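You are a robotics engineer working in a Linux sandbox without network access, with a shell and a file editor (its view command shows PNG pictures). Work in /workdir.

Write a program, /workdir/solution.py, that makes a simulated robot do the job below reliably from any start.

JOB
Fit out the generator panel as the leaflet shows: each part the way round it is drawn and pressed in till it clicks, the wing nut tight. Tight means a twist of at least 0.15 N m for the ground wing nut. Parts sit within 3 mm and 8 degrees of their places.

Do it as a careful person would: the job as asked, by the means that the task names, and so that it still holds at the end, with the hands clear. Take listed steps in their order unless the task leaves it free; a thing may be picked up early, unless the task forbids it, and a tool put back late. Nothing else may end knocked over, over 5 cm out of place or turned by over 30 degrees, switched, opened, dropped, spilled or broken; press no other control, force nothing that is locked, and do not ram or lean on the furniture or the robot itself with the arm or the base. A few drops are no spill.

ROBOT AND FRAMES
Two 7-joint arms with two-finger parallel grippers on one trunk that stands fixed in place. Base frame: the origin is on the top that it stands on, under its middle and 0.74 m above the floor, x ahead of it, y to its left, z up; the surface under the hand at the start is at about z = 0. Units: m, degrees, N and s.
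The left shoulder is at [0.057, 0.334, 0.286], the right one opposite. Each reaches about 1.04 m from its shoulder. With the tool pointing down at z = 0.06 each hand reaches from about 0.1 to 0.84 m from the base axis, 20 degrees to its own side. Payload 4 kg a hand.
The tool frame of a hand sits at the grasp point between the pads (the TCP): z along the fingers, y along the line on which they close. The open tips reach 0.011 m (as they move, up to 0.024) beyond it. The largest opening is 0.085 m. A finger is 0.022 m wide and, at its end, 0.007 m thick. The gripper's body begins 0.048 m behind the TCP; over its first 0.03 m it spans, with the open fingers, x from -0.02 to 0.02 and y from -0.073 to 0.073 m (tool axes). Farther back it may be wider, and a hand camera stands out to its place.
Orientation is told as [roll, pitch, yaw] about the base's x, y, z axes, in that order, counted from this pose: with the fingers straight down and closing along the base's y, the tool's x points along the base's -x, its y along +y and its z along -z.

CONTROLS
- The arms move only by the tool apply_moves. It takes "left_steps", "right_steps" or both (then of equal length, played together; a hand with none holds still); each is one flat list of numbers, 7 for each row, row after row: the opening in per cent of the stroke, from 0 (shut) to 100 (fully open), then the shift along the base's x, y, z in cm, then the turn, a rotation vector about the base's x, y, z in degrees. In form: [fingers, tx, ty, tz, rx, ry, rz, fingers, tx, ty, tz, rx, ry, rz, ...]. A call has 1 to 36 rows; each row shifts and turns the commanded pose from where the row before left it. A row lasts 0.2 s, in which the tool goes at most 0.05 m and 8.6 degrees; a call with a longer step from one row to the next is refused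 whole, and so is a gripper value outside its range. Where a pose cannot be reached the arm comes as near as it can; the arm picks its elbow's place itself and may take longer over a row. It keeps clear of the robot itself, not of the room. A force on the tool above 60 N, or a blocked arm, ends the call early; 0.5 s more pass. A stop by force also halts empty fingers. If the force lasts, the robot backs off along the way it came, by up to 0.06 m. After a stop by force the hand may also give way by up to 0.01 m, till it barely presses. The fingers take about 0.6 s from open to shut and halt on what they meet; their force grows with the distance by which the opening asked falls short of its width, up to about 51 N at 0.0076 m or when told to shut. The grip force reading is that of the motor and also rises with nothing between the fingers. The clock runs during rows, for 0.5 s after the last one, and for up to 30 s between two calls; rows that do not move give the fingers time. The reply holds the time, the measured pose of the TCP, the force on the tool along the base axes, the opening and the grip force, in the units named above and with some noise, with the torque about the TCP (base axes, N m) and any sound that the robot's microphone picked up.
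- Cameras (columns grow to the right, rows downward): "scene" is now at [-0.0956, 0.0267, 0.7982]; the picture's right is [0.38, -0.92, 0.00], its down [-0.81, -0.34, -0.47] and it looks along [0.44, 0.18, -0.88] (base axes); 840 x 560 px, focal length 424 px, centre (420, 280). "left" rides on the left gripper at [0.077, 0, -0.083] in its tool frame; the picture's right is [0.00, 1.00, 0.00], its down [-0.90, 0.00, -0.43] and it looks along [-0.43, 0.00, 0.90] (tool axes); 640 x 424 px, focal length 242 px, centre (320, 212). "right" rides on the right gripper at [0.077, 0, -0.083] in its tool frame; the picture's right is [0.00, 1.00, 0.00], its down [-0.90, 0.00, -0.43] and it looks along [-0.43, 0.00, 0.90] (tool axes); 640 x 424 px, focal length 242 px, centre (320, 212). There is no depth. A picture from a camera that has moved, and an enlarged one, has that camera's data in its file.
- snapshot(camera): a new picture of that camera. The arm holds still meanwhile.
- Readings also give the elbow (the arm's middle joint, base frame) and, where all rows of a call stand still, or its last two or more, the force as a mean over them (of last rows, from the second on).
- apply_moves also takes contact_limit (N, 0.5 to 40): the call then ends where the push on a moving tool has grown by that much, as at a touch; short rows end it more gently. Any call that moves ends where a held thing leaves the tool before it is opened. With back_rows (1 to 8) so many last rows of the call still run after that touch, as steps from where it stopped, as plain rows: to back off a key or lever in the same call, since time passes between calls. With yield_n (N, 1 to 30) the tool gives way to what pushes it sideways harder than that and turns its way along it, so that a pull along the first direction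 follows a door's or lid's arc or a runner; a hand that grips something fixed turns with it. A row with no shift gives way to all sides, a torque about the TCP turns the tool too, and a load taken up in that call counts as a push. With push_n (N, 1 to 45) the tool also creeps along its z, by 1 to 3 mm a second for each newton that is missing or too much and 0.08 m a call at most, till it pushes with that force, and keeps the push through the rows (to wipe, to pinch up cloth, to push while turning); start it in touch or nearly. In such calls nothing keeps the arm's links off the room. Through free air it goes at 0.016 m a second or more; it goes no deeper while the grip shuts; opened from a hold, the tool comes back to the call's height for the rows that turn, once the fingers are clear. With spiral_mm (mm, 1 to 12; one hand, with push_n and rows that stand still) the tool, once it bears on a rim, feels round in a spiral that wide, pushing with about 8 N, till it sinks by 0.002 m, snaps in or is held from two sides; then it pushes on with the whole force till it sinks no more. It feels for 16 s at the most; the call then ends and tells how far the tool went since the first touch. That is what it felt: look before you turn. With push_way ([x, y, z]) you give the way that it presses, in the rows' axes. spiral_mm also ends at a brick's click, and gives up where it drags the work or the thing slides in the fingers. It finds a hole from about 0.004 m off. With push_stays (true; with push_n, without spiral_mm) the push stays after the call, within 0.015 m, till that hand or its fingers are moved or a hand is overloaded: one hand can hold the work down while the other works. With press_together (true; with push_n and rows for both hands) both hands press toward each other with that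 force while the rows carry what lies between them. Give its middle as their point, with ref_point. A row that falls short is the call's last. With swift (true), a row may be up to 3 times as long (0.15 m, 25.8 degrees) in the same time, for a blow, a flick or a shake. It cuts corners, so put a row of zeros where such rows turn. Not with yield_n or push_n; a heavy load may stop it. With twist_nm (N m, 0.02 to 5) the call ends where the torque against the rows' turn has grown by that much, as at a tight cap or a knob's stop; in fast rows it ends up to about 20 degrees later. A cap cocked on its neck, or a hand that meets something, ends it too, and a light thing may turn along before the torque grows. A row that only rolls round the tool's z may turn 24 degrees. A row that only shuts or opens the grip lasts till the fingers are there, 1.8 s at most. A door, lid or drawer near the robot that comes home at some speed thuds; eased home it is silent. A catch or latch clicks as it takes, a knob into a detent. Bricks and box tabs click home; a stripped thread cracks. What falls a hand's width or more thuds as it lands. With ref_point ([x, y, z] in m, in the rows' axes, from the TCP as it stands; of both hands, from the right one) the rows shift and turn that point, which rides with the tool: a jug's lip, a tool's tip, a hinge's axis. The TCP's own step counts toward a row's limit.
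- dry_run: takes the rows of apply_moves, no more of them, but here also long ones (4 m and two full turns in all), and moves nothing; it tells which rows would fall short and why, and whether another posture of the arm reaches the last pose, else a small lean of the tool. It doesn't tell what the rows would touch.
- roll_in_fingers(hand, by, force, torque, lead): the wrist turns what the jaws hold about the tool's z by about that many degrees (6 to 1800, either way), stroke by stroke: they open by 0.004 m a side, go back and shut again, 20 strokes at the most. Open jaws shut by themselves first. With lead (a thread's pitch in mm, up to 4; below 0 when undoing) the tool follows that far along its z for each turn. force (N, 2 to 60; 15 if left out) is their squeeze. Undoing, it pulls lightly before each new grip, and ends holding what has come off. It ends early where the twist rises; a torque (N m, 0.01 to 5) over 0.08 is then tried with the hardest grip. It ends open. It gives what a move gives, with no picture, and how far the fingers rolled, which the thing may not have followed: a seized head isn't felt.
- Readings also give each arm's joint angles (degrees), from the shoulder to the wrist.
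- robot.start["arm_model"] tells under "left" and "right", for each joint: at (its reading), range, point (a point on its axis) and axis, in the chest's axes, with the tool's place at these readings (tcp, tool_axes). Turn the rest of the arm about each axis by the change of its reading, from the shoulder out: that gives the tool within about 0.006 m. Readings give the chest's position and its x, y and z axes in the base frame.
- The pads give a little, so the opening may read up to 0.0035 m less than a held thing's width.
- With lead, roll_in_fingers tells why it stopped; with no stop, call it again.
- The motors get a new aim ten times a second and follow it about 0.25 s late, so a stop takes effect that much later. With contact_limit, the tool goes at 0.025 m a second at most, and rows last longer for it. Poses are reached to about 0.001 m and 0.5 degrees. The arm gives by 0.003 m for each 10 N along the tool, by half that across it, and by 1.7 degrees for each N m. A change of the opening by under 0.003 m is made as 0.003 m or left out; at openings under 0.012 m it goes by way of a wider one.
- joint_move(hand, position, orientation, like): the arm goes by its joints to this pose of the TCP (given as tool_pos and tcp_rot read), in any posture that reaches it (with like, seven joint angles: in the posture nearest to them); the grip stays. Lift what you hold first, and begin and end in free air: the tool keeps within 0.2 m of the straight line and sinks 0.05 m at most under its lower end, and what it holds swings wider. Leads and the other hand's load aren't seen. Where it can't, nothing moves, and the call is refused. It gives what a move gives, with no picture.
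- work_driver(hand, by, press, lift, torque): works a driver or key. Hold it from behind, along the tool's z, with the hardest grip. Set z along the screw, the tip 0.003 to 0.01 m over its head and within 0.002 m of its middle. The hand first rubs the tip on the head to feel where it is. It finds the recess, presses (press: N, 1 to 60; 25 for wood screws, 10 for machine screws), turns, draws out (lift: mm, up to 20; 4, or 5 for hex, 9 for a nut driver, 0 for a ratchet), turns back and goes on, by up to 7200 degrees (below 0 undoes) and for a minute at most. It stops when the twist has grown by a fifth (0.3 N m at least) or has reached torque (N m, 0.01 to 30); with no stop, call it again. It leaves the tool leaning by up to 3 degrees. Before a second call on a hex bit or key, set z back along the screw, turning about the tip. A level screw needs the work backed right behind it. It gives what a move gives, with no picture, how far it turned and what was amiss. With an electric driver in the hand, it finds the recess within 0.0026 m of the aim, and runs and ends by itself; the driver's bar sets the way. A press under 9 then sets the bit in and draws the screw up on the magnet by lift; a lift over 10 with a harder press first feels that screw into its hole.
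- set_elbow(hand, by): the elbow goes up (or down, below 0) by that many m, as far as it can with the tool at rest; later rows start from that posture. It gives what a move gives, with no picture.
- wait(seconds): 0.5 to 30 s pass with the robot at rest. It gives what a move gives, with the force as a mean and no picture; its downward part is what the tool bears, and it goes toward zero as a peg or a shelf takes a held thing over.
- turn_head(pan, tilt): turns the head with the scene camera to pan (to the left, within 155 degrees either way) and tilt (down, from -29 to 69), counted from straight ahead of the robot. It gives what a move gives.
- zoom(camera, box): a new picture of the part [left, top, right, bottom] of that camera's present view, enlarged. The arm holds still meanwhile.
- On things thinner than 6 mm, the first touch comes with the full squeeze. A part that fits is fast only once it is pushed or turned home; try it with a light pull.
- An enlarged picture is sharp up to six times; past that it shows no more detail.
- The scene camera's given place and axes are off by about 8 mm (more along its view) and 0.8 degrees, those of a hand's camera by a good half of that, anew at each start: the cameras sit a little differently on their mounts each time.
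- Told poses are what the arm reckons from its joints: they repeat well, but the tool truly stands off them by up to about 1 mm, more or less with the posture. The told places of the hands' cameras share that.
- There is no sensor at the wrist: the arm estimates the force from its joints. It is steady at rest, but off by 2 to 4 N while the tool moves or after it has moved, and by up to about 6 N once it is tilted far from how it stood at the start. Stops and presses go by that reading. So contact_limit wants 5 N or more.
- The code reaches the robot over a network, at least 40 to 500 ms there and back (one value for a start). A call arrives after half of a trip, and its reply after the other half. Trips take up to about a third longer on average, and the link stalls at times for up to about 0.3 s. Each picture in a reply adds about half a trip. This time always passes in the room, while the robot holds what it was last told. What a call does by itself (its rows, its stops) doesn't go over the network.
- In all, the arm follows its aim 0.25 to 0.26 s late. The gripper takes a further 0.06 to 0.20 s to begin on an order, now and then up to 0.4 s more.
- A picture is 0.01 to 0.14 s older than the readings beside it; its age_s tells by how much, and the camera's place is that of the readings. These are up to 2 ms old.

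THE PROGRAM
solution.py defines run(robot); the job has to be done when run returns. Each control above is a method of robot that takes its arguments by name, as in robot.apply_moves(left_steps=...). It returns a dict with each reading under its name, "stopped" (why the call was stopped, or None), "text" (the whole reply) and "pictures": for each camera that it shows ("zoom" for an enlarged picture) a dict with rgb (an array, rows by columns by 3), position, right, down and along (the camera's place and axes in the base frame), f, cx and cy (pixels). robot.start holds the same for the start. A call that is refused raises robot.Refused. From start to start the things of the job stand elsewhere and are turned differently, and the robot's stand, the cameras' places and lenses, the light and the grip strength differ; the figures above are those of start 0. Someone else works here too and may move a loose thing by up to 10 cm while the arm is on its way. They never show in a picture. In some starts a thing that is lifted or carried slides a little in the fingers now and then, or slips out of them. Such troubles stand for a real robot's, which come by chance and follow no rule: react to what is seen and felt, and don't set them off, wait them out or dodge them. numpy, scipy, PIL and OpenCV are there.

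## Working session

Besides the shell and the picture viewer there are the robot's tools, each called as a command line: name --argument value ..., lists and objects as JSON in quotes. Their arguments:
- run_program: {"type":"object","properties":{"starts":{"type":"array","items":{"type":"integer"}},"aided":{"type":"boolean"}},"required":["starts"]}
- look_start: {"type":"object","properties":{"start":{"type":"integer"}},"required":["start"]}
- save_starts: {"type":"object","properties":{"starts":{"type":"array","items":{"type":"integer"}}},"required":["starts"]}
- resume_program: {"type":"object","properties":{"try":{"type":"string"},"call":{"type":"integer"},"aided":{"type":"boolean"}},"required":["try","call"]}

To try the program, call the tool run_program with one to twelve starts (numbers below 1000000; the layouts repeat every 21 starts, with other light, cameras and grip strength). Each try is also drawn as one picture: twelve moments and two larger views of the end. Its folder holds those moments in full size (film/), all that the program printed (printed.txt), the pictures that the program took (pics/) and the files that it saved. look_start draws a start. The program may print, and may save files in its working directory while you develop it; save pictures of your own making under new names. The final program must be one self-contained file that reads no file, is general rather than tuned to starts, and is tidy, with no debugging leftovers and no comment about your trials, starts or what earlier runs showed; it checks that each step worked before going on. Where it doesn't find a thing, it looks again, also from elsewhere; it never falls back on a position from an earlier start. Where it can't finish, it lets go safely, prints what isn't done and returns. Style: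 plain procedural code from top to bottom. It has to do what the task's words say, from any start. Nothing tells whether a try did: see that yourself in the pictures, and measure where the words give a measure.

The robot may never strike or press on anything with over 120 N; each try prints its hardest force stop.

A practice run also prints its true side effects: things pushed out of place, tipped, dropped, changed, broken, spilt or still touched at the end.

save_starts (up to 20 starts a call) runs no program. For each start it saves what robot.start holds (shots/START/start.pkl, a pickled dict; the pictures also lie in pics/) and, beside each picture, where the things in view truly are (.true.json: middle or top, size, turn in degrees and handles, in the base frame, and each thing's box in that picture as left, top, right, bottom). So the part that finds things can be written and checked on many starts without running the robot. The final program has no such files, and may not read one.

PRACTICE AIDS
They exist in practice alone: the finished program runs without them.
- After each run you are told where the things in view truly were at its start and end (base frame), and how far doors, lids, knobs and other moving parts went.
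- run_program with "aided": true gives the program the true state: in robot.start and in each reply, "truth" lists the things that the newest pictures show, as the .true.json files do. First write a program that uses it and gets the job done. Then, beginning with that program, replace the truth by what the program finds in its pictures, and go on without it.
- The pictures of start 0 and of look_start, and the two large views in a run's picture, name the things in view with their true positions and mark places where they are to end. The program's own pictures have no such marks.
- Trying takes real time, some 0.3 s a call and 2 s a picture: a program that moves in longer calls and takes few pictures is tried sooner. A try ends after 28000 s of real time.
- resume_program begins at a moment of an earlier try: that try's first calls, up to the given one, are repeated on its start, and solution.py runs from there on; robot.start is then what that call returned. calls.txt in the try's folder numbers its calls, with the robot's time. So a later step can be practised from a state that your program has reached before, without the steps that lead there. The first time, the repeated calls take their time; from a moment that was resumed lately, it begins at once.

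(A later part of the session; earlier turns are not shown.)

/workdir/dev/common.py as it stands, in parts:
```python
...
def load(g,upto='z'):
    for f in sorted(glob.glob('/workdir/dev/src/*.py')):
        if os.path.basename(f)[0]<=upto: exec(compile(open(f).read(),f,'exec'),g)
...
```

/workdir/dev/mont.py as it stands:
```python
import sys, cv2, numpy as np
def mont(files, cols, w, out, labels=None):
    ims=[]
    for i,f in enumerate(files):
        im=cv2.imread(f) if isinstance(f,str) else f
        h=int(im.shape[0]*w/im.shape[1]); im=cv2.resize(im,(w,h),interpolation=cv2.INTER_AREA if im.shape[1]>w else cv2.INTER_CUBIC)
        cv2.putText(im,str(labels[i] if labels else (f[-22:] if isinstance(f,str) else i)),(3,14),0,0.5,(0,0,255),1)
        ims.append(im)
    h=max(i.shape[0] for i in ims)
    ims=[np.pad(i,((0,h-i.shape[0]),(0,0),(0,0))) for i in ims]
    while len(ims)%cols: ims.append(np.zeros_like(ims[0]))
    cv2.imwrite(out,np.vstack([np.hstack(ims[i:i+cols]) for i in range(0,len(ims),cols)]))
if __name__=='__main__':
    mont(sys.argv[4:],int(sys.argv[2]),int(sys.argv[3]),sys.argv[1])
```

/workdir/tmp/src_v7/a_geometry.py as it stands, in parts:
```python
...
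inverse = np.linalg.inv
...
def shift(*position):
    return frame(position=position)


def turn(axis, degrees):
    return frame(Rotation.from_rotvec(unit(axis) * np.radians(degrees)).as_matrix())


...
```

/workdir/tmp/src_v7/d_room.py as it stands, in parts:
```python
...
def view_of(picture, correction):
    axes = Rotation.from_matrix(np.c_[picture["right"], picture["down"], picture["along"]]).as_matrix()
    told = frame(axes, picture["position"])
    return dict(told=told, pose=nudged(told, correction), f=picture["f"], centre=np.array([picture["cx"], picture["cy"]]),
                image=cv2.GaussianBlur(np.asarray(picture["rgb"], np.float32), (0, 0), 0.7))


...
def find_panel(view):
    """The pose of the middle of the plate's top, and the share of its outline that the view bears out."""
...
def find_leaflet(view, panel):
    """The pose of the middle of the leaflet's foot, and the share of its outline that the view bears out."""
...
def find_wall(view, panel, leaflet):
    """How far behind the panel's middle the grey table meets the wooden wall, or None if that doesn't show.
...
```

```bash
cd /workdir/dev; cat > t_first.py <<'EOF'
# first look on saved starts: panel, leaflet, wall against the truth
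from common import *
import time
load(globals(),'d')
P0=pickle.load(open('/workdir/tmp/panels.pkl','rb'))
starts=sorted(int(s) for s in os.listdir('/workdir/shots'))
k,n=int(sys.argv[1]),int(sys.argv[2])
for s in starts[k::n]:
    st=pickle.load(open(f'/workdir/shots/{s}/start.pkl','rb'))
    v=view_of(st['pictures']['scene'],np.zeros(6))
    P,met=find_panel(v);F,m2=find_leaflet(v,P);W=find_wall(v,P,F)
    T=P0[s%21];D=inverse(T)@P
    tr=[t for f in glob.glob(f'/workdir/shots/{s%21}/pics/*.true.json') for t in json.load(open(f))['things'] if 'leaflet' in t['name']][0]
    L=shift(*tr['centre'][:2],0)@turn(Z,tr['yaw'])@shift(0,-0.0965,0);E=inverse(L)@F
    yaw=lambda T:round(np.degrees(np.arctan2(T[1,0],T[0,0])))
    print(s,s%21,'panel %.2f'%met,(D[:2,3]*1000).round(),yaw(D),'leaf %.2f'%m2,(E[:2,3]*1000).round(),yaw(E),'wall',W and round(W,3),'inpanel',((inverse(T)@L)[:2,3]*1000).round(),yaw(inverse(T)@L),flush=True)
EOF
(python3 t_first.py 0 2 > ../tmp/o1.txt 2>&1 & python3 t_first.py 1 2 > ../tmp/o2.txt 2>&1; wait); cat ../tmp/o1.txt ../tmp/o2.txt > ../tmp/first.txt; wc -l ../tmp/first.txt; python3 - <<'EOF'
import re
rows=[l for l in open('/workdir/tmp/first.txt')]
def nums(l): return [float(x) for x in re.findall(r'-?\d+\.?\d*',l.replace('None','0'))]
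for l in sorted(rows,key=lambda l:nums(l)[6])[:12]: print(l.strip())
print()
for l in sorted(rows,key=lambda l:nums(l)[2])[:5]: print(l.strip())
print()
for l in sorted(rows,key=lambda l:-max(abs(nums(l)[7]),abs(nums(l)[8])))[:6]: print(l.strip())
print()
for l in sorted(rows,key=lambda l:-abs(nums(l)[10]-0.465))[:6]: print(l.strip())
print()
print(sorted({(int(nums(l)[1]),*nums(l)[11:]) for l in rows}))
EOF
```

```text
120 ../tmp/first.txt
191 2 panel 0.55 [-5. -0.] -2 leaf 0.21 [-372.   13.] -19 wall 0.466 inpanel [ 59. 202.] 0
107 2 panel 0.73 [ 8. -1.] 0 leaf 0.28 [-205.   -1.] 0 wall 0.452 inpanel [ 59. 202.] 0
28 7 panel 0.78 [-10.   9.] 0 leaf 0.60 [-12.  19.] 4 wall 0.484 inpanel [-100.  231.] -3
151 4 panel 0.75 [  5. -18.] 0 leaf 0.60 [  8. -10.] 0 wall 0.465 inpanel [ 31. 226.] -3
72 9 panel 0.68 [-6.  8.] 0 leaf 0.62 [-17.  18.] 0 wall 0.483 inpanel [-96. 195.] -1
127 1 panel 0.72 [ 5. -6.] 0 leaf 0.62 [11. -1.] 0 wall 0.476 inpanel [ 38. 209.] 0
23 2 panel 0.75 [-2.  2.] 0 leaf 0.62 [3. 4.] -1 wall 0.479 inpanel [ 59. 202.] 0
0 0 panel 0.79 [ 3. -7.] 0 leaf 0.65 [-7. 18.] 0 wall 0.483 inpanel [ 77. 242.] 2
57 15 panel 0.76 [-11.  -1.] 0 leaf 0.65 [-23.  15.] 0 wall 0.49 inpanel [ 79. 199.] -3
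35 14 panel 0.85 [  6. -13.] 0 leaf 0.67 [  8. -16.] 0 wall 0.436 inpanel [ 31. 211.] -1
135 9 panel 0.74 [-15.   9.] 0 leaf 0.67 [-31.  15.] 2 wall 0.471 inpanel [-96. 195.] -1
8 8 panel 0.83 [-5.  9.] 0 leaf 0.68 [-9. 34.] 0 wall 0.479 inpanel [-58. 218.] -7

191 2 panel 0.55 [-5. -0.] -2 leaf 0.21 [-372.   13.] -19 wall 0.466 inpanel [ 59. 202.] 0
72 9 panel 0.68 [-6.  8.] 0 leaf 0.62 [-17.  18.] 0 wall 0.483 inpanel [-96. 195.] -1
127 1 panel 0.72 [ 5. -6.] 0 leaf 0.62 [11. -1.] 0 wall 0.476 inpanel [ 38. 209.] 0
62 20 panel 0.73 [ 1. -3.] 0 leaf 0.72 [5. 1.] -2 wall 0.471 inpanel [-83. 209.] 1
107 2 panel 0.73 [ 8. -1.] 0 leaf 0.28 [-205.   -1.] 0 wall 0.452 inpanel [ 59. 202.] 0

191 2 panel 0.55 [-5. -0.] -2 leaf 0.21 [-372.   13.] -19 wall 0.466 inpanel [ 59. 202.] 0
107 2 panel 0.73 [ 8. -1.] 0 leaf 0.28 [-205.   -1.] 0 wall 0.452 inpanel [ 59. 202.] 0
66 3 panel 0.87 [ 4. 19.] -2 leaf 0.69 [12. 47.] -2 wall 0.489 inpanel [ 67. 216.] -5
96 12 panel 0.84 [-7. 11.] 0 leaf 0.74 [-4. 39.] 0 wall 0.486 inpanel [-36. 232.] 0
8 8 panel 0.83 [-5.  9.] 0 leaf 0.68 [-9. 34.] 0 wall 0.479 inpanel [-58. 218.] -7
78 15 panel 0.80 [4. 9.] 0 leaf 0.70 [-7. 33.] 0 wall 0.479 inpanel [ 79. 199.] -3

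145 19 panel 0.80 [-0.  4.] 0 leaf 0.89 [-7.  4.] 0 wall 0.5 inpanel [  7. 178.] 0
35 14 panel 0.85 [  6. -13.] 0 leaf 0.67 [  8. -16.] 0 wall 0.436 inpanel [ 31. 211.] -1
57 15 panel 0.76 [-11.  -1.] 0 leaf 0.65 [-23.  15.] 0 wall 0.49 inpanel [ 79. 199.] -3
66 3 panel 0.87 [ 4. 19.] -2 leaf 0.69 [12. 47.] -2 wall 0.489 inpanel [ 67. 216.] -5
96 12 panel 0.84 [-7. 11.] 0 leaf 0.74 [-4. 39.] 0 wall 0.486 inpanel [-36. 232.] 0
55 13 panel 0.81 [-3.  5.] 0 leaf 0.76 [-17.  30.] 1 wall 0.486 inpanel [-54. 244.] -4

[(0, 77.0, 242.0, 2.0), (1, 38.0, 209.0, 0.0), (2, 59.0, 202.0, 0.0), (3, 67.0, 216.0, -5.0), (4, 31.0, 226.0, -3.0), (5, -70.0, 199.0, -8.0), (6, -105.0, 236.0, 4.0), (7, -100.0, 231.0, -3.0), (8, -58.0, 218.0, -7.0), (9, -96.0, 195.0, -1.0), (10, -21.0, 250.0, -1.0), (11, 104.0, 227.0, 1.0), (12, -36.0, 232.0, 0.0), (13, -54.0, 244.0, -4.0), (14, 31.0, 211.0, -1.0), (15, 79.0, 199.0, -3.0), (16, 28.0, 204.0, -3.0), (17, -20.0, 253.0, 1.0), (18, -25.0, 228.0, 7.0), (19, 7.0, 178.0, 0.0), (20, -83.0, 209.0, 1.0)]
```

```bash
cd /workdir; ls; ls dev dev/src tmp; wc -l dev/src/*.py solution.py
```

```text
dev
pics
runs
shots
solution.py
start0
tmp
dev:
a.py
ba_panel.py
build.py
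cal0.py
common.py
debug.py
dims.py
dims2.py
drops.py
e1.py
e2.py
e3.py
e4.py
e5.py
e6.py
exp1.py
exp2.py
exp3.py
exp4.py
exp5.py
exp6.py
exp_head.py
fake.py
kin_test.py
leaf.py
lg.sh
lib0.py
mont.py
probe1.py
src
sub.py
t3.py
t4.py
t5.py
t_alt.py
t_cal.py
t_cal2.py
t_cal3.py
t_cal4.py
t_cal5.py
t_cap.py
t_cap2.py
t_col.py
t_collar.py
t_dim.py
t_first.py
t_fix.py
t_hand.py
t_held.py
t_inh.py
t_leaf.py
t_legs.py
t_mast.py
t_mc.py
t_mcs.py
t_noise.py
t_none.py
t_np.py
t_plan.py
t_port.py
t_push.py
t_r2.py
t_rec.py
t_rec2.py
t_rec3.py
t_room.py
t_route.py
t_shunt.py
t_sum.py
t_true.py
t_wall.py
t_x.py
vm.py
wv.py

dev/src:
a_geometry.py
b_models.py
c_fit.py
d_room.py
e_arms.py
f_plan.py
g_see.py
h_grasp.py
i_work.py
z_run.py

tmp:
E.pkl
a.png
a.txt
b.png
ba_panel.pkl
c.png
ca.pkl
cal0.pkl
cb.pkl
d_accessory_port.png
d_dust_cap.png
d_engine_switch.png
d_green_pilot_light.png
d_ground_wing_nut.png
d_hour_meter.png
d_reset_breaker.png
d_round_outlet.png
d_square_outlet.png
d_volt_meter.png
first.txt
leaf.png
m.png
m1.png
m2.png
mc0.txt
mc1.txt
nr_10_1.pkl
nr_10_2.pkl
nr_11_1.pkl
nr_11_2.pkl
nr_12_1.pkl
nr_12_2.pkl
nr_13_1.pkl
nr_13_2.pkl
nr_15_1.pkl
nr_15_2.pkl
nr_16_1.pkl
nr_16_2.pkl
nr_18_1.pkl
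nr_4_1.pkl
nr_4_2.pkl
nr_5_1.pkl
nr_5_2.pkl
nr_8_1.pkl
nr_8_2.pkl
nr_9_1.pkl
nr_9_2.pkl
o1.txt
o2.txt
p0.txt
p1.txt
p2.txt
pa.txt
panels.pkl
pb.txt
pl.pkl
ra.txt
rb.txt
room0.pkl
room1.pkl
room10.pkl
room11.pkl
room12.pkl
room13.pkl
room14.pkl
room15.pkl
room16.pkl
room17.pkl
room18.pkl
room19.pkl
room2.pkl
room20.pkl
room3.pkl
room4.pkl
room5.pkl
room6.pkl
room7.pkl
room8.pkl
room9.pkl
rooms.pkl
src_v1
src_v2
src_v3
src_v4
src_v5
src_v6
src_v7
true.txt
   143 dev/src/a_geometry.py
   140 dev/src/b_models.py
   156 dev/src/c_fit.py
    92 dev/src/d_room.py
   115 dev/src/e_arms.py
   304 dev/src/f_plan.py
   492 dev/src/g_see.py
   266 dev/src/h_grasp.py
   359 dev/src/i_work.py
    29 dev/src/z_run.py
  2171 solution.py
  4267 total
```

```bash
cd /workdir/dev; cat src/g_see.py
```

```text
# ---------------------------------------------------------------- finding the parts

def look(cell, camera, points=None):
    """A new view from a camera, enlarged round the points if any are given."""
    errors = cell["errors"][camera]
    if points is None:
        cell["wide"][camera] = view_of(ask(cell, "snapshot", camera=camera)["pictures"][camera], errors)
        return cell["wide"][camera]
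    wide = cell["wide"][camera]
    told = wide["told"] if camera == "scene" else tool_of(cell, camera) @ CAMERA_MOUNT
    size = np.array(wide["image"].shape[1::-1])
    pixels = np.clip(project(dict(wide, pose=nudged(told, errors)), points), 0, size)
    half = size / 2 * np.clip((np.ptp(pixels, axis=0) / size).max(), 1 / 6, 0.95)
    middle = np.clip((pixels.min(0) + pixels.max(0)) / 2, half, size - half)
    box = np.round([*(middle - half), *(middle + half)]).astype(int).tolist()
    return view_of(ask(cell, "zoom", camera=camera, box=box)["pictures"]["zoom"], errors)


def around(point, reach):
    return point + reach * np.vstack([np.eye(3), -np.eye(3)])


def finger_pieces(tool, gap, margin):
    inner, tip = gap / 2 / MM, tip_reach(gap) / MM
    pieces = [solid("dark", *[layer(oblong(40, 80), z) for z in (-47, -95)])]
    for side in (1, -1):
        pieces += [solid("dark", *[layer(oblong(22, 7, 0, side * (inner + 3.5)), z) for z in (tip, tip - 38)]),
                   solid("dark", *[layer(oblong(16, 7, 0, side * (inner + 10.5)), z) for z in (tip - 6, tip - 38)]),
                   solid("dark", layer(oblong(28, 32, 0, side * (inner + 16)), tip - 38),
                         layer(oblong(39, 60, 0, side * 45), -75))]
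    return [placed(piece, tool, margin) for piece in pieces]


def screens_for(cell, camera, margin, without=None):
    """All that is known to stand in a camera's view."""
    screens = [*furniture(cell, margin / 2), *part_pieces(cell, margin, without)]
    for hand, arm in cell["arms"].items():
        links = arm_pieces(arm, joints_of(cell, hand), 2 * margin)
        screens += [column(arm, margin), *links[:2]]
        if hand == camera:
            screens += finger_pieces(tool_of(cell, hand), gap_of(cell, hand), margin / 2)
        else:
            screens += [links[2], hand_piece(tool_of(cell, hand), 2 * margin)]
    eye = cell["wide"]["scene"]["pose"][:3, 3] if camera == "scene" else (tool_of(cell, camera) @ CAMERA_MOUNT)[:3, 3]
    return [screen for screen in screens if (screen["planes"] @ [*eye, 1]).max() > 0.01]


def screens_over_plate(cell, camera, without=None):
    """The same for a look at the plate, which does not screen what is on it."""
    inside = [*carry(cell["panel"], [0, 0, -38 * MM]), 1]
    return [screen for screen in screens_for(cell, camera, 1.5 * MM, without) if (screen["planes"] @ inside).max() > 0]


def on_work_top(cell, points):
    """Which points lie over the stretch of table on which parts are looked for."""
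    x, y = np.moveaxis(carry(inverse(cell["panel"]), points)[..., :2], -1, 0)
    return (np.abs(x) < 0.68) & (y > -0.37) & (y < cell["wall"] - np.where(np.abs(x) < 0.52, 0.04, 0.2))


def gradients(image):
    """The picture's slopes to the right and downward, evened out between its light and dark places."""
    scale = 4 * np.sqrt(image.mean(2, keepdims=True) + 20)
    return [cv2.Sobel(image, cv2.CV_32F, *order) / scale for order in ((1, 0), (0, 1))]


def strange_places(cell, view, screens):
    """Places on the table that show edges all round which belong to nothing known, the plainest first."""
    right, down = gradients(view["image"])
    terms = np.stack([(right * right).sum(2), (down * down).sum(2), (right * down).sum(2)], -1)
    power = terms[..., 0] + terms[..., 1]
    rows, columns = np.nonzero(power > 1.5)
    points = point_under(view, np.c_[columns, rows] + 0.5, 12 * MM)
    keep = on_work_top(cell, points) & (pixel_size(view, points) < 3.5 * MM)
    keep[keep] = ~screened(screens, view["pose"][:3, 3], point_under(view, np.c_[columns, rows][keep] + 0.5, 0))
    terms = (terms / (power[..., None] + 6))[rows[keep], columns[keep]] * pixel_size(view, points[keep])[:, None] / 3
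    step = 4 * MM
    grid = level_grid(cell["panel"][:3, 3], 0.9, step, 12 * MM)
    sums = np.zeros(grid.shape)
    np.add.at(sums, tuple(np.round((points[keep] - grid[0, 0])[:, 1::-1] / step).astype(int).T), terms)
    xx, yy, xy = np.moveaxis(cv2.GaussianBlur(sums, (0, 0), 4) * 2 * np.pi * 4 ** 2, -1, 0)
    all_round = (xx + yy) / 2 - np.hypot((xx - yy) / 2, xy)
    peaks = (all_round > 9 * MM) & (all_round == ndimage.maximum_filter(all_round, 9))
    return grid[peaks][np.argsort(-all_round[peaks])]


def colours_agree(shape, pose, view, screens):
    """Whether each solid piece that shows has its own colour just inside its outline, where glare doesn't hide it."""
    chosen = outline_points(shape, pose, view, screens)
    pixels, across = edge_profiles(shape, pose, view, chosen, 1)[:2]
    inward = 1.2 * MM / pixel_size(view, pose[:3, 3])
    inside = sample(view["image"], (pixels - inward * across)[None])[0] + 8
    ground = view["image"][::4, ::4].reshape(-1, 3) + 8
    greyest = np.ptp(ground, axis=1) / ground.max(1) < 0.25
    grey = np.median(ground[greyest], axis=0) if greyest.mean() > 0.1 else np.full(3, ground.mean())
    for index, piece in enumerate(shape["pieces"]):
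        own = shape["owner"][chosen] == index
        if piece["planes"] is None or shape["span"][chosen][own].sum() < 25 * MM:
            continue
        red, green, blue = colours = (inside[own] / grey).T
        agreeing = {"warm": red > 1.5 * blue, "green": (green > 1.2 * red) & (green > 1.2 * blue), "blue": blue > 1.3 * red,
                    "dark": (green < 0.85) & (colours.max(0) < 2 * colours.min(0)), "pale": colours.min(0) > 0.6,
                    "any": True}[piece["colour"]]
        if np.mean(agreeing) < 0.25:
            return False
    return True


def settle(shape, pose, view, screens, doubt):
    """Fit a part that rests on a level top, from a pose that is up to `doubt` mm off."""
    spin = 0 if shape["alike"] == 0 and lean_of(pose[:3, 2]) % 179 < 1 else 2 + doubt
    return fit(shape, pose, view, [doubt, doubt, 0.4, 0, 0, spin], screens=screens)


def fit_freely(shape, pose, view, screens, eye, doubt):
    """Fit a part that may lean, and may be `doubt` mm nearer to an eye or farther from it."""
    axes = Rotation.align_vectors([carry(pose, shape["middle"]) - eye], [Z])[0].as_matrix()
    pose = fit(shape, pose, view, [2, 2, doubt, 8, 8, 6], axes, screens)[0]
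    return fit(shape, pose, view, [1, 1, 0.4 * doubt, 3, 3, 3], axes, screens)


def shown_share(shape, pose, view, screens):
    """How much of a model's outline lies in the picture and is not screened."""
    unbounded = dict(view, centre=view["centre"] + 5000, image=np.empty((10000, 10000, 0)))
    shown, whole = outline_points(shape, pose, view, screens), outline_points(shape, pose, unbounded)
    return seen_spans(shape, pose, view, shown).sum() / max(seen_spans(shape, pose, view, whole).sum(), 1 * MM)


def rough_poses(view, place, lies):
    """Slide and spin parts, each in a given way to lie, round a place.  Returns the names and poses that match best."""
    scale = min(pixel_size(view, place) / MM, 1)
    right, down = gradients(cv2.resize(view["image"], None, fx=scale, fy=scale, interpolation=cv2.INTER_AREA))
    total, reach = (right ** 2 + down ** 2).sum(2) + 1e-6, 30
    maps = []
    for angle in np.arange(12) * np.pi / 12:
        power = ((right * np.float32(np.cos(angle)) + down * np.float32(np.sin(angle))) ** 2).sum(2)
        clear = cv2.dilate(power / (power + 3) * (power / total) ** 6, np.ones((3, 3)))
        maps.append(np.pad(cv2.GaussianBlur(clear, (0, 0), 0.8) - 0.45, reach))
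    windows = np.lib.stride_tricks.sliding_window_view(np.array(maps), (2 * reach + 1,) * 2, axis=(1, 2))
    guesses = []
    for name, lie in lies:
        shape, matches = KINDS[name], []
        alike = shape["alike"] if lean_of(lie[:3, 2]) % 179 < 1 else 1
        for yaw in np.arange(0, 360 / alike, 10) if alike else [0]:
            pose = turn(Z, yaw) @ lie
            pose[:2, 3] += (place - carry(pose, shape["middle"]))[:2]
            chosen = outline_points(shape, pose, view)[::2]
            points = carry(pose, shape["points"][chosen])
            pixels = project(view, points)
            along = project(view, points + 0.1 * MM * shape["along"][chosen] @ pose[:3, :3].T) - pixels
            bins = np.round(np.arctan2(along[:, 0], -along[:, 1]) * 12 / np.pi).astype(int) % 12
            columns, rows = (pixels * scale).astype(int).T
            match = np.tensordot(np.float32(seen_spans(shape, pose, view, chosen)), windows[bins, rows, columns], 1)
            offset = (np.array(np.unravel_index(match.argmax(), match.shape))[::-1] - reach) / scale
            middle = carry(pose, shape["middle"])
            moved = point_under(view, project(view, middle) + offset, middle[2]) - middle
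            matches.append((match.max(), name, shift(*moved) @ pose))
        guesses += sorted(matches, key=lambda guess: -guess[0])[:2]
    return [guess[1:] for guess in sorted(guesses, key=lambda guess: -guess[0])[:14]]


def sighted(name, pose, met, view, screens, fallen):
    """A part as a view shows it.  Its worth grows with the length of outline that bears it out.

    One that looks the same however it is spun is always taken to be spun the same way."""
    shape = KINDS[name]
    shown = seen_spans(shape, pose, view, outline_points(shape, pose, view, screens)).sum()
    if shape["alike"] == 0:
        x, y, _ = (-Z if 10 < lean_of(pose[:3, 2]) < 170 else X) @ pose[:3, :3]
        pose = pose @ turn(Z, np.degrees(np.arctan2(y, x)))
    return dict(name=name, pose=pose, state="loose", fallen=fallen, met=met, worth=shown * (met - 0.45),
                share=shown_share(shape, pose, view, screens))


def recognise(view, place, names, screens, earlier=None):
    """The part of one of these kinds that rests on the table near a place, or None.

    Less proof is asked for where it bears out an earlier sight of a part."""
    guesses = rough_poses(view, place, [(name, rest) for name in names for rest in KINDS[name]["rests"]])
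    if earlier and any(rest[2, :3] @ earlier["pose"][2, :3] > 0.99 for rest in KINDS[earlier["name"]]["rests"]):
        guesses.append((earlier["name"], earlier["pose"]))
    found = []
    for name, pose in guesses:
        part = sighted(name, *settle(KINDS[name], pose, view, screens, 1.5), view, screens, fallen=False)
        if earlier and length(middle_of(part) - middle_of(earlier)) < 8 * MM:
            proved = part["met"] > 0.47 and part["share"] > 0.45
        else:
            proved = part["met"] > (0.52 if name in BARE_METAL else 0.58) and part["share"] > 0.6 \
                and colours_agree(KINDS[name], part["pose"], view, screens)
        if proved:
            found.append(part)
    return max(found, key=lambda part: part["worth"], default=None)


def recognise_fallen(view, place, name, screens):
    """The ways in which a fallen part may rest or lean near a place on the table or the plate."""
    shape, raised = KINDS[name], shift(0, 0, (place[2] - 10 * MM) * (place[2] > PLATE_HEIGHT))
    resting = [(name, raised @ rest) for rest in shape["rests"]]
    leaning = [(name, raised @ lean) for lean in shape["leans"]]
    fits = [settle(shape, pose, view, screens, 1.5) for _, pose in rough_poses(view, place, resting)]
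    fits += [fit_freely(shape, pose, view, screens, view["pose"][:3, 3], 8)
             for _, pose in rough_poses(view, place, resting + leaning)]
    found = [sighted(name, pose, met, view, screens, fallen=True) for pose, met in fits]
    return [part for part in found if part["met"] > 0.55 and part["share"] > 0.55]


def middle_of(part):
    return carry(part["pose"], KINDS[part["name"]]["middle"])


def loose_parts(cell, name=None):
    return [part for part in cell["parts"] if part["state"] == "loose" and name in (None, part["name"])]


def missing_names(cell):
    """The kinds of which fewer are known than the leaflet lists."""
    return [name for name in KINDS
            if sum(part["name"] == name for part in cell["parts"]) < sum(step[0] == name for step in STEPS)]


def forget(cell, part):
    part["state"] = "gone"
    cell["last seen"][part["name"]] = middle_of(part)
    cell["parts"] = [other for other in cell["parts"] if other is not part]


def note(cell, part):
    """Add a part that was just seen to the known ones, in place of any that it can't be there along with."""
    def distance(other):
        return length((middle_of(other) - middle_of(part))[:2])
    for other in loose_parts(cell):
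        if distance(other) < 0.015 and other["name"] == part["name"]:
            other.update(part)
            return
        if distance(other) < 0.015:
            forget(cell, other)
    if part["name"] not in missing_names(cell):
        forget(cell, min(loose_parts(cell, part["name"]), key=distance))
    cell["parts"].append(part)
    cell["last seen"].pop(part["name"], None)


def examine(cell, camera, place, names, earlier=None):
    """Look closely at a place on the table.  Returns the part that rests there, if it is of one of these kinds."""
    def distance(part):
        return length((middle_of(part) - place)[:2])
    known = [part for part in loose_parts(cell) if distance(part) < 0.03 and part["name"] in names and not earlier]
    screens = screens_for(cell, camera, 1 * MM, min(known, key=distance, default=None))
    return recognise(look(cell, camera, around(place, 0.06)), place, names, screens, earlier)


def scan(cell, camera, view, near=None):
    """Examine whatever this view shows on the table that is not accounted for.  Returns the places left unexplained."""
    tried, unexplained = [], []
    for _ in range(24):
        margin = (7 if camera == "scene" else 5) * MM
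        places = [place for place in strange_places(cell, view, screens_for(cell, camera, margin))
                  if all(length(place - other) > 0.03 for other in tried)
                  and (near is None or length((place - near)[:2]) < 0.16)]
        names = sorted({*missing_names(cell), *[part["name"] for part in loose_parts(cell)]})
        if not places or not names or (near is None and not missing_names(cell)):
            break
        tried.append(places[0])
        part = examine(cell, camera, places[0], names)
        if part:
            note(cell, part)
        else:
            unexplained.append(places[0])
    return unexplained


def review(cell, hand, earlier):
    """Look again, from close by, at a part and at what lies round it.  Returns the part as now known, or None."""
    name, place = earlier["name"], middle_of(earlier)
    view = look(cell, hand)
    if shown_share(KINDS[name], earlier["pose"], view, screens_for(cell, hand, 1 * MM, earlier)) < 0.45:
        return earlier
    for other in loose_parts(cell):
        shape, screens = KINDS[other["name"]], screens_for(cell, hand, 1 * MM, other)
        if 0 < length(middle_of(other) - place) < 0.12 and shown_share(shape, other["pose"], view, screens) > 0.8:
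            pose, met = settle(shape, other["pose"], view, screens, 3)
            if met > 0.6:
                other["pose"] = pose
    forget(cell, earlier)
    if earlier["fallen"]:
        close, screens = look(cell, hand, around(place, 0.04)), screens_for(cell, hand, 1 * MM)
        pose, met = fit_freely(KINDS[name], earlier["pose"], close, screens, close["pose"][:3, 3], 1.5)
        part = sighted(name, pose, met, close, screens, fallen=True) if met > 0.5 else None
    else:
        part = examine(cell, hand, place, [name], earlier)
    if part:
        note(cell, part)
    scan(cell, hand, view, place)
    return part


def lookouts(target, distances):
    """Tool poses from which the hand's camera has the target a little above the middle of its picture."""
    poses = []
    for lean, bearings in ((0, [0]), (20, range(0, 360, 45)), (40, range(0, 360, 45))):
        for bearing, yaw, distance in itertools.product(bearings, range(0, 360, 45), distances):
            tool = turn(Z, bearing) @ turn(Y, lean) @ turn(Z, yaw) @ frame(POINTING_DOWN)
            sight = carry(CAMERA_MOUNT, unit([0, -0.3, 1]) * distance)
            poses.append(shift(*(target - carry(tool, sight))) @ tool)
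    return np.array(poses)


def go_and_look_at(cell, target, hands, distances, earlier_eyes=(), earlier_tools=()):
    """Bring a hand's camera to where it has a clear view of the target.  Returns that hand, or None.

    It looks from another side than the earlier eyes did, and turned another way than the earlier tools."""
    tools = lookouts(target, distances)
    eyes = (tools @ CAMERA_MOUNT)[:, :3, 3]
    standing = [*furniture(cell, 1 * MM), *[column(arm, 15 * MM) for arm in cell["arms"].values()]]
    blocked = np.array([screened(standing, eye, target[None] + [0, 0, 5 * MM])[0] for eye in eyes])
    viewing = np.where(blocked, np.inf, lean_of(unit(eyes - target)) / 25 + 5 * length(eyes - target))
    viewing += sum(8 * np.exp(-(length(unit(eyes - target) - unit(eye - target)) / 0.4) ** 2) for eye in earlier_eyes)
    viewing += sum(6 * np.maximum(tools[:, :3, 0] @ tool[:3, 0] + 0.3, 0) ** 2 for tool in earlier_tools)
    options = []
    for hand in hands:
        costs, joints = way_costs(cell, hand, [tools], hand_balls(WIDEST) + [0, 0, 0, 0.02],
                                  barriers_for(cell, hand, headroom=70 * MM))
        costs += viewing + np.abs(joints - joints_of(cell, hand)).max(1) / 150
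        options += [(costs[k], hand, tools[k], joints[k]) for k in np.argsort(costs)[:3] if np.isfinite(costs[k])]
    for _, hand, tool, joints in sorted(options, key=lambda option: option[0]):
        if travel(cell, hand, tool, joints):
            return hand
    return None


def confirm(cell, guesses, eye):
    """Put guesses at how a fallen part lies to the test from a second side.  Returns the best, or None.

    That also tells how far off the part is from the eye that first saw it."""
    name, place = guesses[0]["name"], middle_of(guesses[0])
    camera = go_and_look_at(cell, place, HANDS, (0.2, 0.26), earlier_eyes=[eye])
    if camera is None:
        return None
    view, screens = look(cell, camera, around(place, 0.05)), screens_for(cell, camera, 1 * MM)
    found = []
    for guess in guesses[:8]:
        part = sighted(name, *fit_freely(KINDS[name], guess["pose"], view, screens, eye, 8), view, screens, fallen=True)
        if part["met"] + guess["met"] > 1.24 and part["met"] > 0.55 and part["share"] > 0.5:
            found.append(dict(part, worth=part["worth"] + guess["worth"]))
    return max(found, key=lambda part: part["worth"], default=None)


def hunt(cell, camera, name, places):
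    """Look at these places in turn for a part that may have fallen any way there."""
    eye, guesses = cell["wide"][camera]["pose"][:3, 3], []
    for place in places:
        guesses += recognise_fallen(look(cell, camera, around(place, 0.06)), place, name, screens_for(cell, camera, 1 * MM))
        if any(guess["met"] > 0.82 for guess in guesses):
            break
    guesses.sort(key=lambda guess: -guess["worth"])
    for _ in range(4):
        clearest = max(guesses, key=lambda guess: guess["met"], default=None)
        alike = [length(middle_of(guess) - middle_of(clearest)) < 0.02 for guess in guesses]
        part = guesses and confirm(cell, list(itertools.compress(guesses, alike)), eye)
        if part:
            note(cell, part)
            return
        guesses = [guess for guess, tested in zip(guesses, alike) if not tested]


def hiding_places(cell, near):
    """Points at which a part may lie, and how likely each is for one that was last seen near a point, or never."""
    points = level_grid(cell["panel"][:3, 3], 0.8, 0.02, 15 * MM).reshape(-1, 3)
    points = points[on_work_top(cell, points)]
    points = points[gaps_to(standing_things(cell), np.c_[points, np.full(len(points), 0.01)][:, None]).min(0) > 0]
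    if near is None:
        return points, np.exp(-(length(points - cell["panel"][:3, 3]) / 0.5) ** 2)
    if near[2] > 35 * MM:
        plate = [[x, y, 0] for x in range(-175, 176, 50) for y in (-55, 0, 55)] + [seat for _, seat in STEPS if seat[2]]
        points = np.vstack([points, carry(cell["panel"], (plate + 10 * Z) * MM)])
    away = length((points - near)[:, :2])
    return points, np.where(points[:, 2] > PLATE_HEIGHT, 8 * np.exp(-(away / 0.15) ** 2), 1 / (1 + (away / 0.2) ** 2))


def search(cell, names, near=None):
    """Look over the table, with the head and with the hands, until none of these kinds is missing.

    Whatever is not made out at first gets a closer look.  A part that was last seen near a point is
    also hunted for round it; on the plate too, if it may have fallen there."""
    def missing():
        return set(names) & set(missing_names(cell))
    points, likely = hiding_places(cell, near)
    on_plate, worth, doubted, eyes = points[:, 2] > PLATE_HEIGHT, likely.copy(), np.zeros(len(points), bool), []
    nearby = [hand for hand in HANDS if near is not None and length(tool_of(cell, hand)[:3, 3] - near) < 0.13]
    for camera in [*nearby, "scene", *[None] * 22]:
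        if not missing():
            break
        if camera == "scene":
            for hand in HANDS:
                park(cell, hand)
        elif camera is None:
            density = np.exp(-(length(points[:, None] - points) / 0.08) ** 2) @ worth
            target = points[(density * np.sqrt(worth)).argmax()]
            worth[length(points - target) < 0.04] *= 0.3
            camera = go_and_look_at(cell, target, HANDS, (0.24, 0.34), earlier_eyes=eyes[-3:])
            if camera is None:
                continue
        view = look(cell, camera)
        eye, unexplained = view["pose"][:3, 3], scan(cell, camera, view)
        shown = in_picture(view, points, 15) & (pixel_size(view, points) < np.where(on_plate, 1.7, 3) * MM)
        clear = shown.copy()
        for among, margin in ((on_plate, 0), (~on_plate, 12 * MM)):
            clear[among] &= ~screened(screens_for(cell, camera, margin), eye, points[among])
        if camera == "scene":
            clear &= ~on_plate
        else:
            eyes.append(eye)
        if camera != "scene" and near is not None and missing():
            places = [place for place in [*unexplained, *points[clear & on_plate]] if length((place - near)[:2]) < 0.3]
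            hunt(cell, camera, names[0], sorted(places, key=lambda place: length((place - near)[:2])))
        worth *= np.where(clear, np.where(on_plate, 0.4, 0.05), np.where(shown, 0.8, 1))
        doubtful = ~doubted & ~on_plate & np.any([length(points - place) < 0.03 for place in unexplained], axis=0)
        worth[doubtful], doubted[doubtful] = 12 * likely[doubtful], True
    return not missing()


# ---------------------------------------------------------------- the first look round

def survey_room(cell, view):
    """Note the leaflet and the wall as this view of the head shows them.  Tells whether it shows both."""
    leaflet, met = find_leaflet(view, cell["panel"])
    wall = find_wall(view, cell["panel"], leaflet)
    if met < 0.45 or wall is None:
        return False
    cell.update(leaflet=leaflet, wall=wall)
    return True


def find_work(cell):
    """Find the panel, the leaflet and the wall with the head, turning it if need be."""
    pan = cell["readings"]["head pan, tilt"][0]
    view = cell["wide"]["scene"]
    for turned in (0, -35, 35, -70, 70, -110, 110):
        if turned:
            ask(cell, "turn_head", pan=float(np.clip(pan + turned, -150, 150)), tilt=58)
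            view = look(cell, "scene")
        cell["panel"], met = find_panel(view)
        if met > 0.55 and survey_room(cell, view):
            return sight_plate(cell, "scene", view)
    return False


def sight_plate(cell, camera, view=None):
    """Measure the plate in a view, and improve what is known of it and of the cameras."""
    view = view or look(cell, camera, carry(cell["panel"], layer(oblong(430, 210), 0) * MM))
    screens = screens_over_plate(cell, camera)
    starts = [fit(shape, cell["panel"], view, [12, 12, 8, 1, 1, 1.5], screens=screens)[0] for shape in (PLATE, RIMS)]
    pose, met = max([fit(RIMS, start, view, [2, 2, 4, 1.5, 1.5, 0.5], screens=screens) for start in starts],
                    key=lambda found: found[1])
    points = RIMS["points"][outline_points(RIMS, pose, view, screens)]
    if met < 0.7 or len(points) < 120:
        return False
    points = points[::len(points) // 12]
    cell["sightings"] = [sighting for sighting in cell["sightings"] if not sighting[0] == camera == "scene"]
    cell["sightings"].append((camera, view["told"], points, unit(carry(inverse(view["pose"]) @ pose, points))))
    panel, cell["errors"] = adjust_cameras(cell["sightings"], cell["panel"])
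    cell.update(leaflet=panel @ inverse(cell["panel"]) @ cell["leaflet"], panel=panel)
    return True


def calibrate(cell, hand):
    """Look at the plate with a hand's camera, turned a different way each time.  Tells whether that worked."""
    taken, good = [], 0
    for _ in range(6):
        if go_and_look_at(cell, cell["panel"][:3, 3], [hand], (0.26, 0.32, 0.42), earlier_tools=taken):
            taken.append(tool_of(cell, hand))
            good += sight_plate(cell, hand)
        if good == 3:
            return True
    return good >= 2


def get_bearings(cell):
    """Find the work with the head and measure it with all three cameras.  Tells whether that worked."""
    for _ in range(3):
        cell.update(sightings=[], failed={hand: [] for hand in HANDS}, doubt=10 * MM,
                    errors={camera: np.zeros(6) for camera in cell["wide"]})
        if find_work(cell) and all(calibrate(cell, hand) for hand in HANDS):
            cell["doubt"] = 1 * MM
            for hand in HANDS:
                park(cell, hand)
            sight_plate(cell, "scene")
            survey_room(cell, look(cell, "scene"))
            return True
        look(cell, "scene")
    return False
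```

```bash
cd /workdir/dev; cat src/d_room.py
```

```text
# ---------------------------------------------------------------- finding the panel, the wall and the leaflet

def view_of(picture, correction):
    axes = Rotation.from_matrix(np.c_[picture["right"], picture["down"], picture["along"]]).as_matrix()
    told = frame(axes, picture["position"])
    return dict(told=told, pose=nudged(told, correction), f=picture["f"], centre=np.array([picture["cx"], picture["cy"]]),
                image=cv2.GaussianBlur(np.asarray(picture["rgb"], np.float32), (0, 0), 0.7))


def level_grid(middle, reach, step, height):
    x, y = np.meshgrid(*[np.arange(-reach, reach, step) + at for at in middle[:2]])
    return np.stack([x, y, np.full_like(x, height)], -1)


def yellowness(colours):
    return np.clip((colours[..., 1] - colours[..., 2]) / (colours.sum(-1) + 20) * 4, 0, 1)


def find_panel(view):
    """The pose of the middle of the plate's top, and the share of its outline that the view bears out."""
    step = 5 * MM
    grid = level_grid([0.2, 0], 1.0, step, PLATE_HEIGHT)
    yellow = yellowness(sample(view["image"], project(view, grid))) * in_picture(view, grid)
    matches = []
    for yaw in range(0, 180, 4):
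        local = np.abs(carry(turn(Z, -yaw), level_grid([0, 0], 52 * step, step, 0)))[..., :2] / MM
        plate, beside = (local < [190, 80]).all(-1), (local < [250, 125]).all(-1) & (local > [215, 90]).any(-1)
        match = cv2.filter2D(yellow.astype(np.float32), -1, np.float32(plate / plate.sum() - beside / beside.sum()))
        matches.append((match.max(), yaw, grid.reshape(-1, 3)[match.argmax()]))
    _, yaw, middle = max(matches, key=lambda match: match[0])
    fits = [fit(PLATE, shift(*middle) @ turn(Z, yaw + half) @ shift(along * MM, 0, 0), view, [10, 8, 6, 1, 1, 2])
            for half in (0, 180) for along in (-30, 0, 30)]
    pose, met = max(fits, key=lambda found: found[1])
    return levelled(pose, PLATE_HEIGHT), met


def levelled(pose, height):
    return shift(*pose[:2, 3], height) @ turn(Z, np.degrees(np.arctan2(pose[1, 0], pose[0, 0])))


def find_leaflet(view, panel):
    """The pose of the middle of the leaflet's foot, and the share of its outline that the view bears out."""
    white = np.log(view["image"].min(2) + 10)
    points, outward = LEAFLET_FACE["points"][::4], LEAFLET_FACE["outward"][::4]
    places = level_grid([0, 0.35], 0.4, 8 * MM, 0)[20:70].reshape(-1, 1, 3)
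    matches = []
    for yaw in range(-24, 25, 3):
        inside, outside = (carry(levelled(panel, 0), places + carry(turn(Z, yaw), points + side * outward))
                           for side in (-7 * MM, 10 * MM))
        paler = sample(white, project(view, inside)) - sample(white, project(view, outside))
        match = (np.clip(paler, -0.2, 0.4) * in_picture(view, outside)).mean(1)
        matches.append((match.max(), levelled(panel, 0) @ shift(*places[match.argmax(), 0]) @ turn(Z, yaw)))
    fits = [fit(LEAFLET_FACE, pose, view, [8, 8, 4, 0.5, 0.5, 2]) for _, pose in sorted(matches, key=lambda m: -m[0])[:3]]
    pose, met = max(fits, key=lambda found: found[1])
    return levelled(pose, 0), met


def find_wall(view, panel, leaflet):
    """How far behind the panel's middle the grey table meets the wooden wall, or None if that doesn't show.

    The leaflet stands in front of it."""
    leaflet_back = carry(inverse(panel) @ leaflet, LEAFLET["corners"])[:, 1].max()
    grid = level_grid([0, leaflet_back], 0.8, 5 * MM, 0)[146:220]
    points = carry(levelled(panel, 0), grid)
    hidden = screened([placed(LEAFLET, leaflet, 15 * MM)], view["pose"][:3, 3], points.reshape(-1, 3))
    seen = in_picture(view, points) & ~hidden.reshape(grid.shape[:2])
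    wooden = yellowness(sample(view["image"], project(view, points))) > 0.35
    rise = ndimage.uniform_filter1d(((wooden[6:] * 1.0 - wooden[:-6]) * (seen[6:] & seen[:-6])).sum(1), 5)
    rows = np.flatnonzero((rise > max(15, 0.4 * rise.max())) & (rise == ndimage.maximum_filter1d(rise, 11)))
    return grid[rows[0] + 3, 0, 1] if len(rows) else None


def adjust_cameras(sightings, panel):
    """The panel's pose and each camera's error on its mount, from where the plate's rims showed in several views.

    In each view the camera may also stand a little off, as an arm does from its readings."""
    cameras = ("scene", *HANDS)
    doubt = np.array([[6, 6, 12, 10, 10, 10], [3, 3, 5, 6, 6, 6], [3, 3, 5, 6, 6, 6]]) * MM

    def unpack(values):
        return panel @ shift(*values[:2], 0) @ turn(Z, np.degrees(values[2])), dict(zip(cameras, values[3:21].reshape(3, 6)))

    def misses(values):
        pose, errors = unpack(values)
        rows = [values[3:21] / doubt.ravel(), values[21:] / (0.4 * MM)]
        for (camera, told, points, rays), offset in zip(sightings, values[21:].reshape(-1, 3)):
            expected = unit(carry(inverse(shift(*offset) @ nudged(told, errors[camera])) @ pose, points))
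            rows += [(expected - rays).ravel() / 0.001]
        return np.concatenate(rows)
    return unpack(least_squares(misses, np.zeros(21 + 3 * len(sightings)), x_scale=MM, loss="soft_l1", f_scale=2).x)
```

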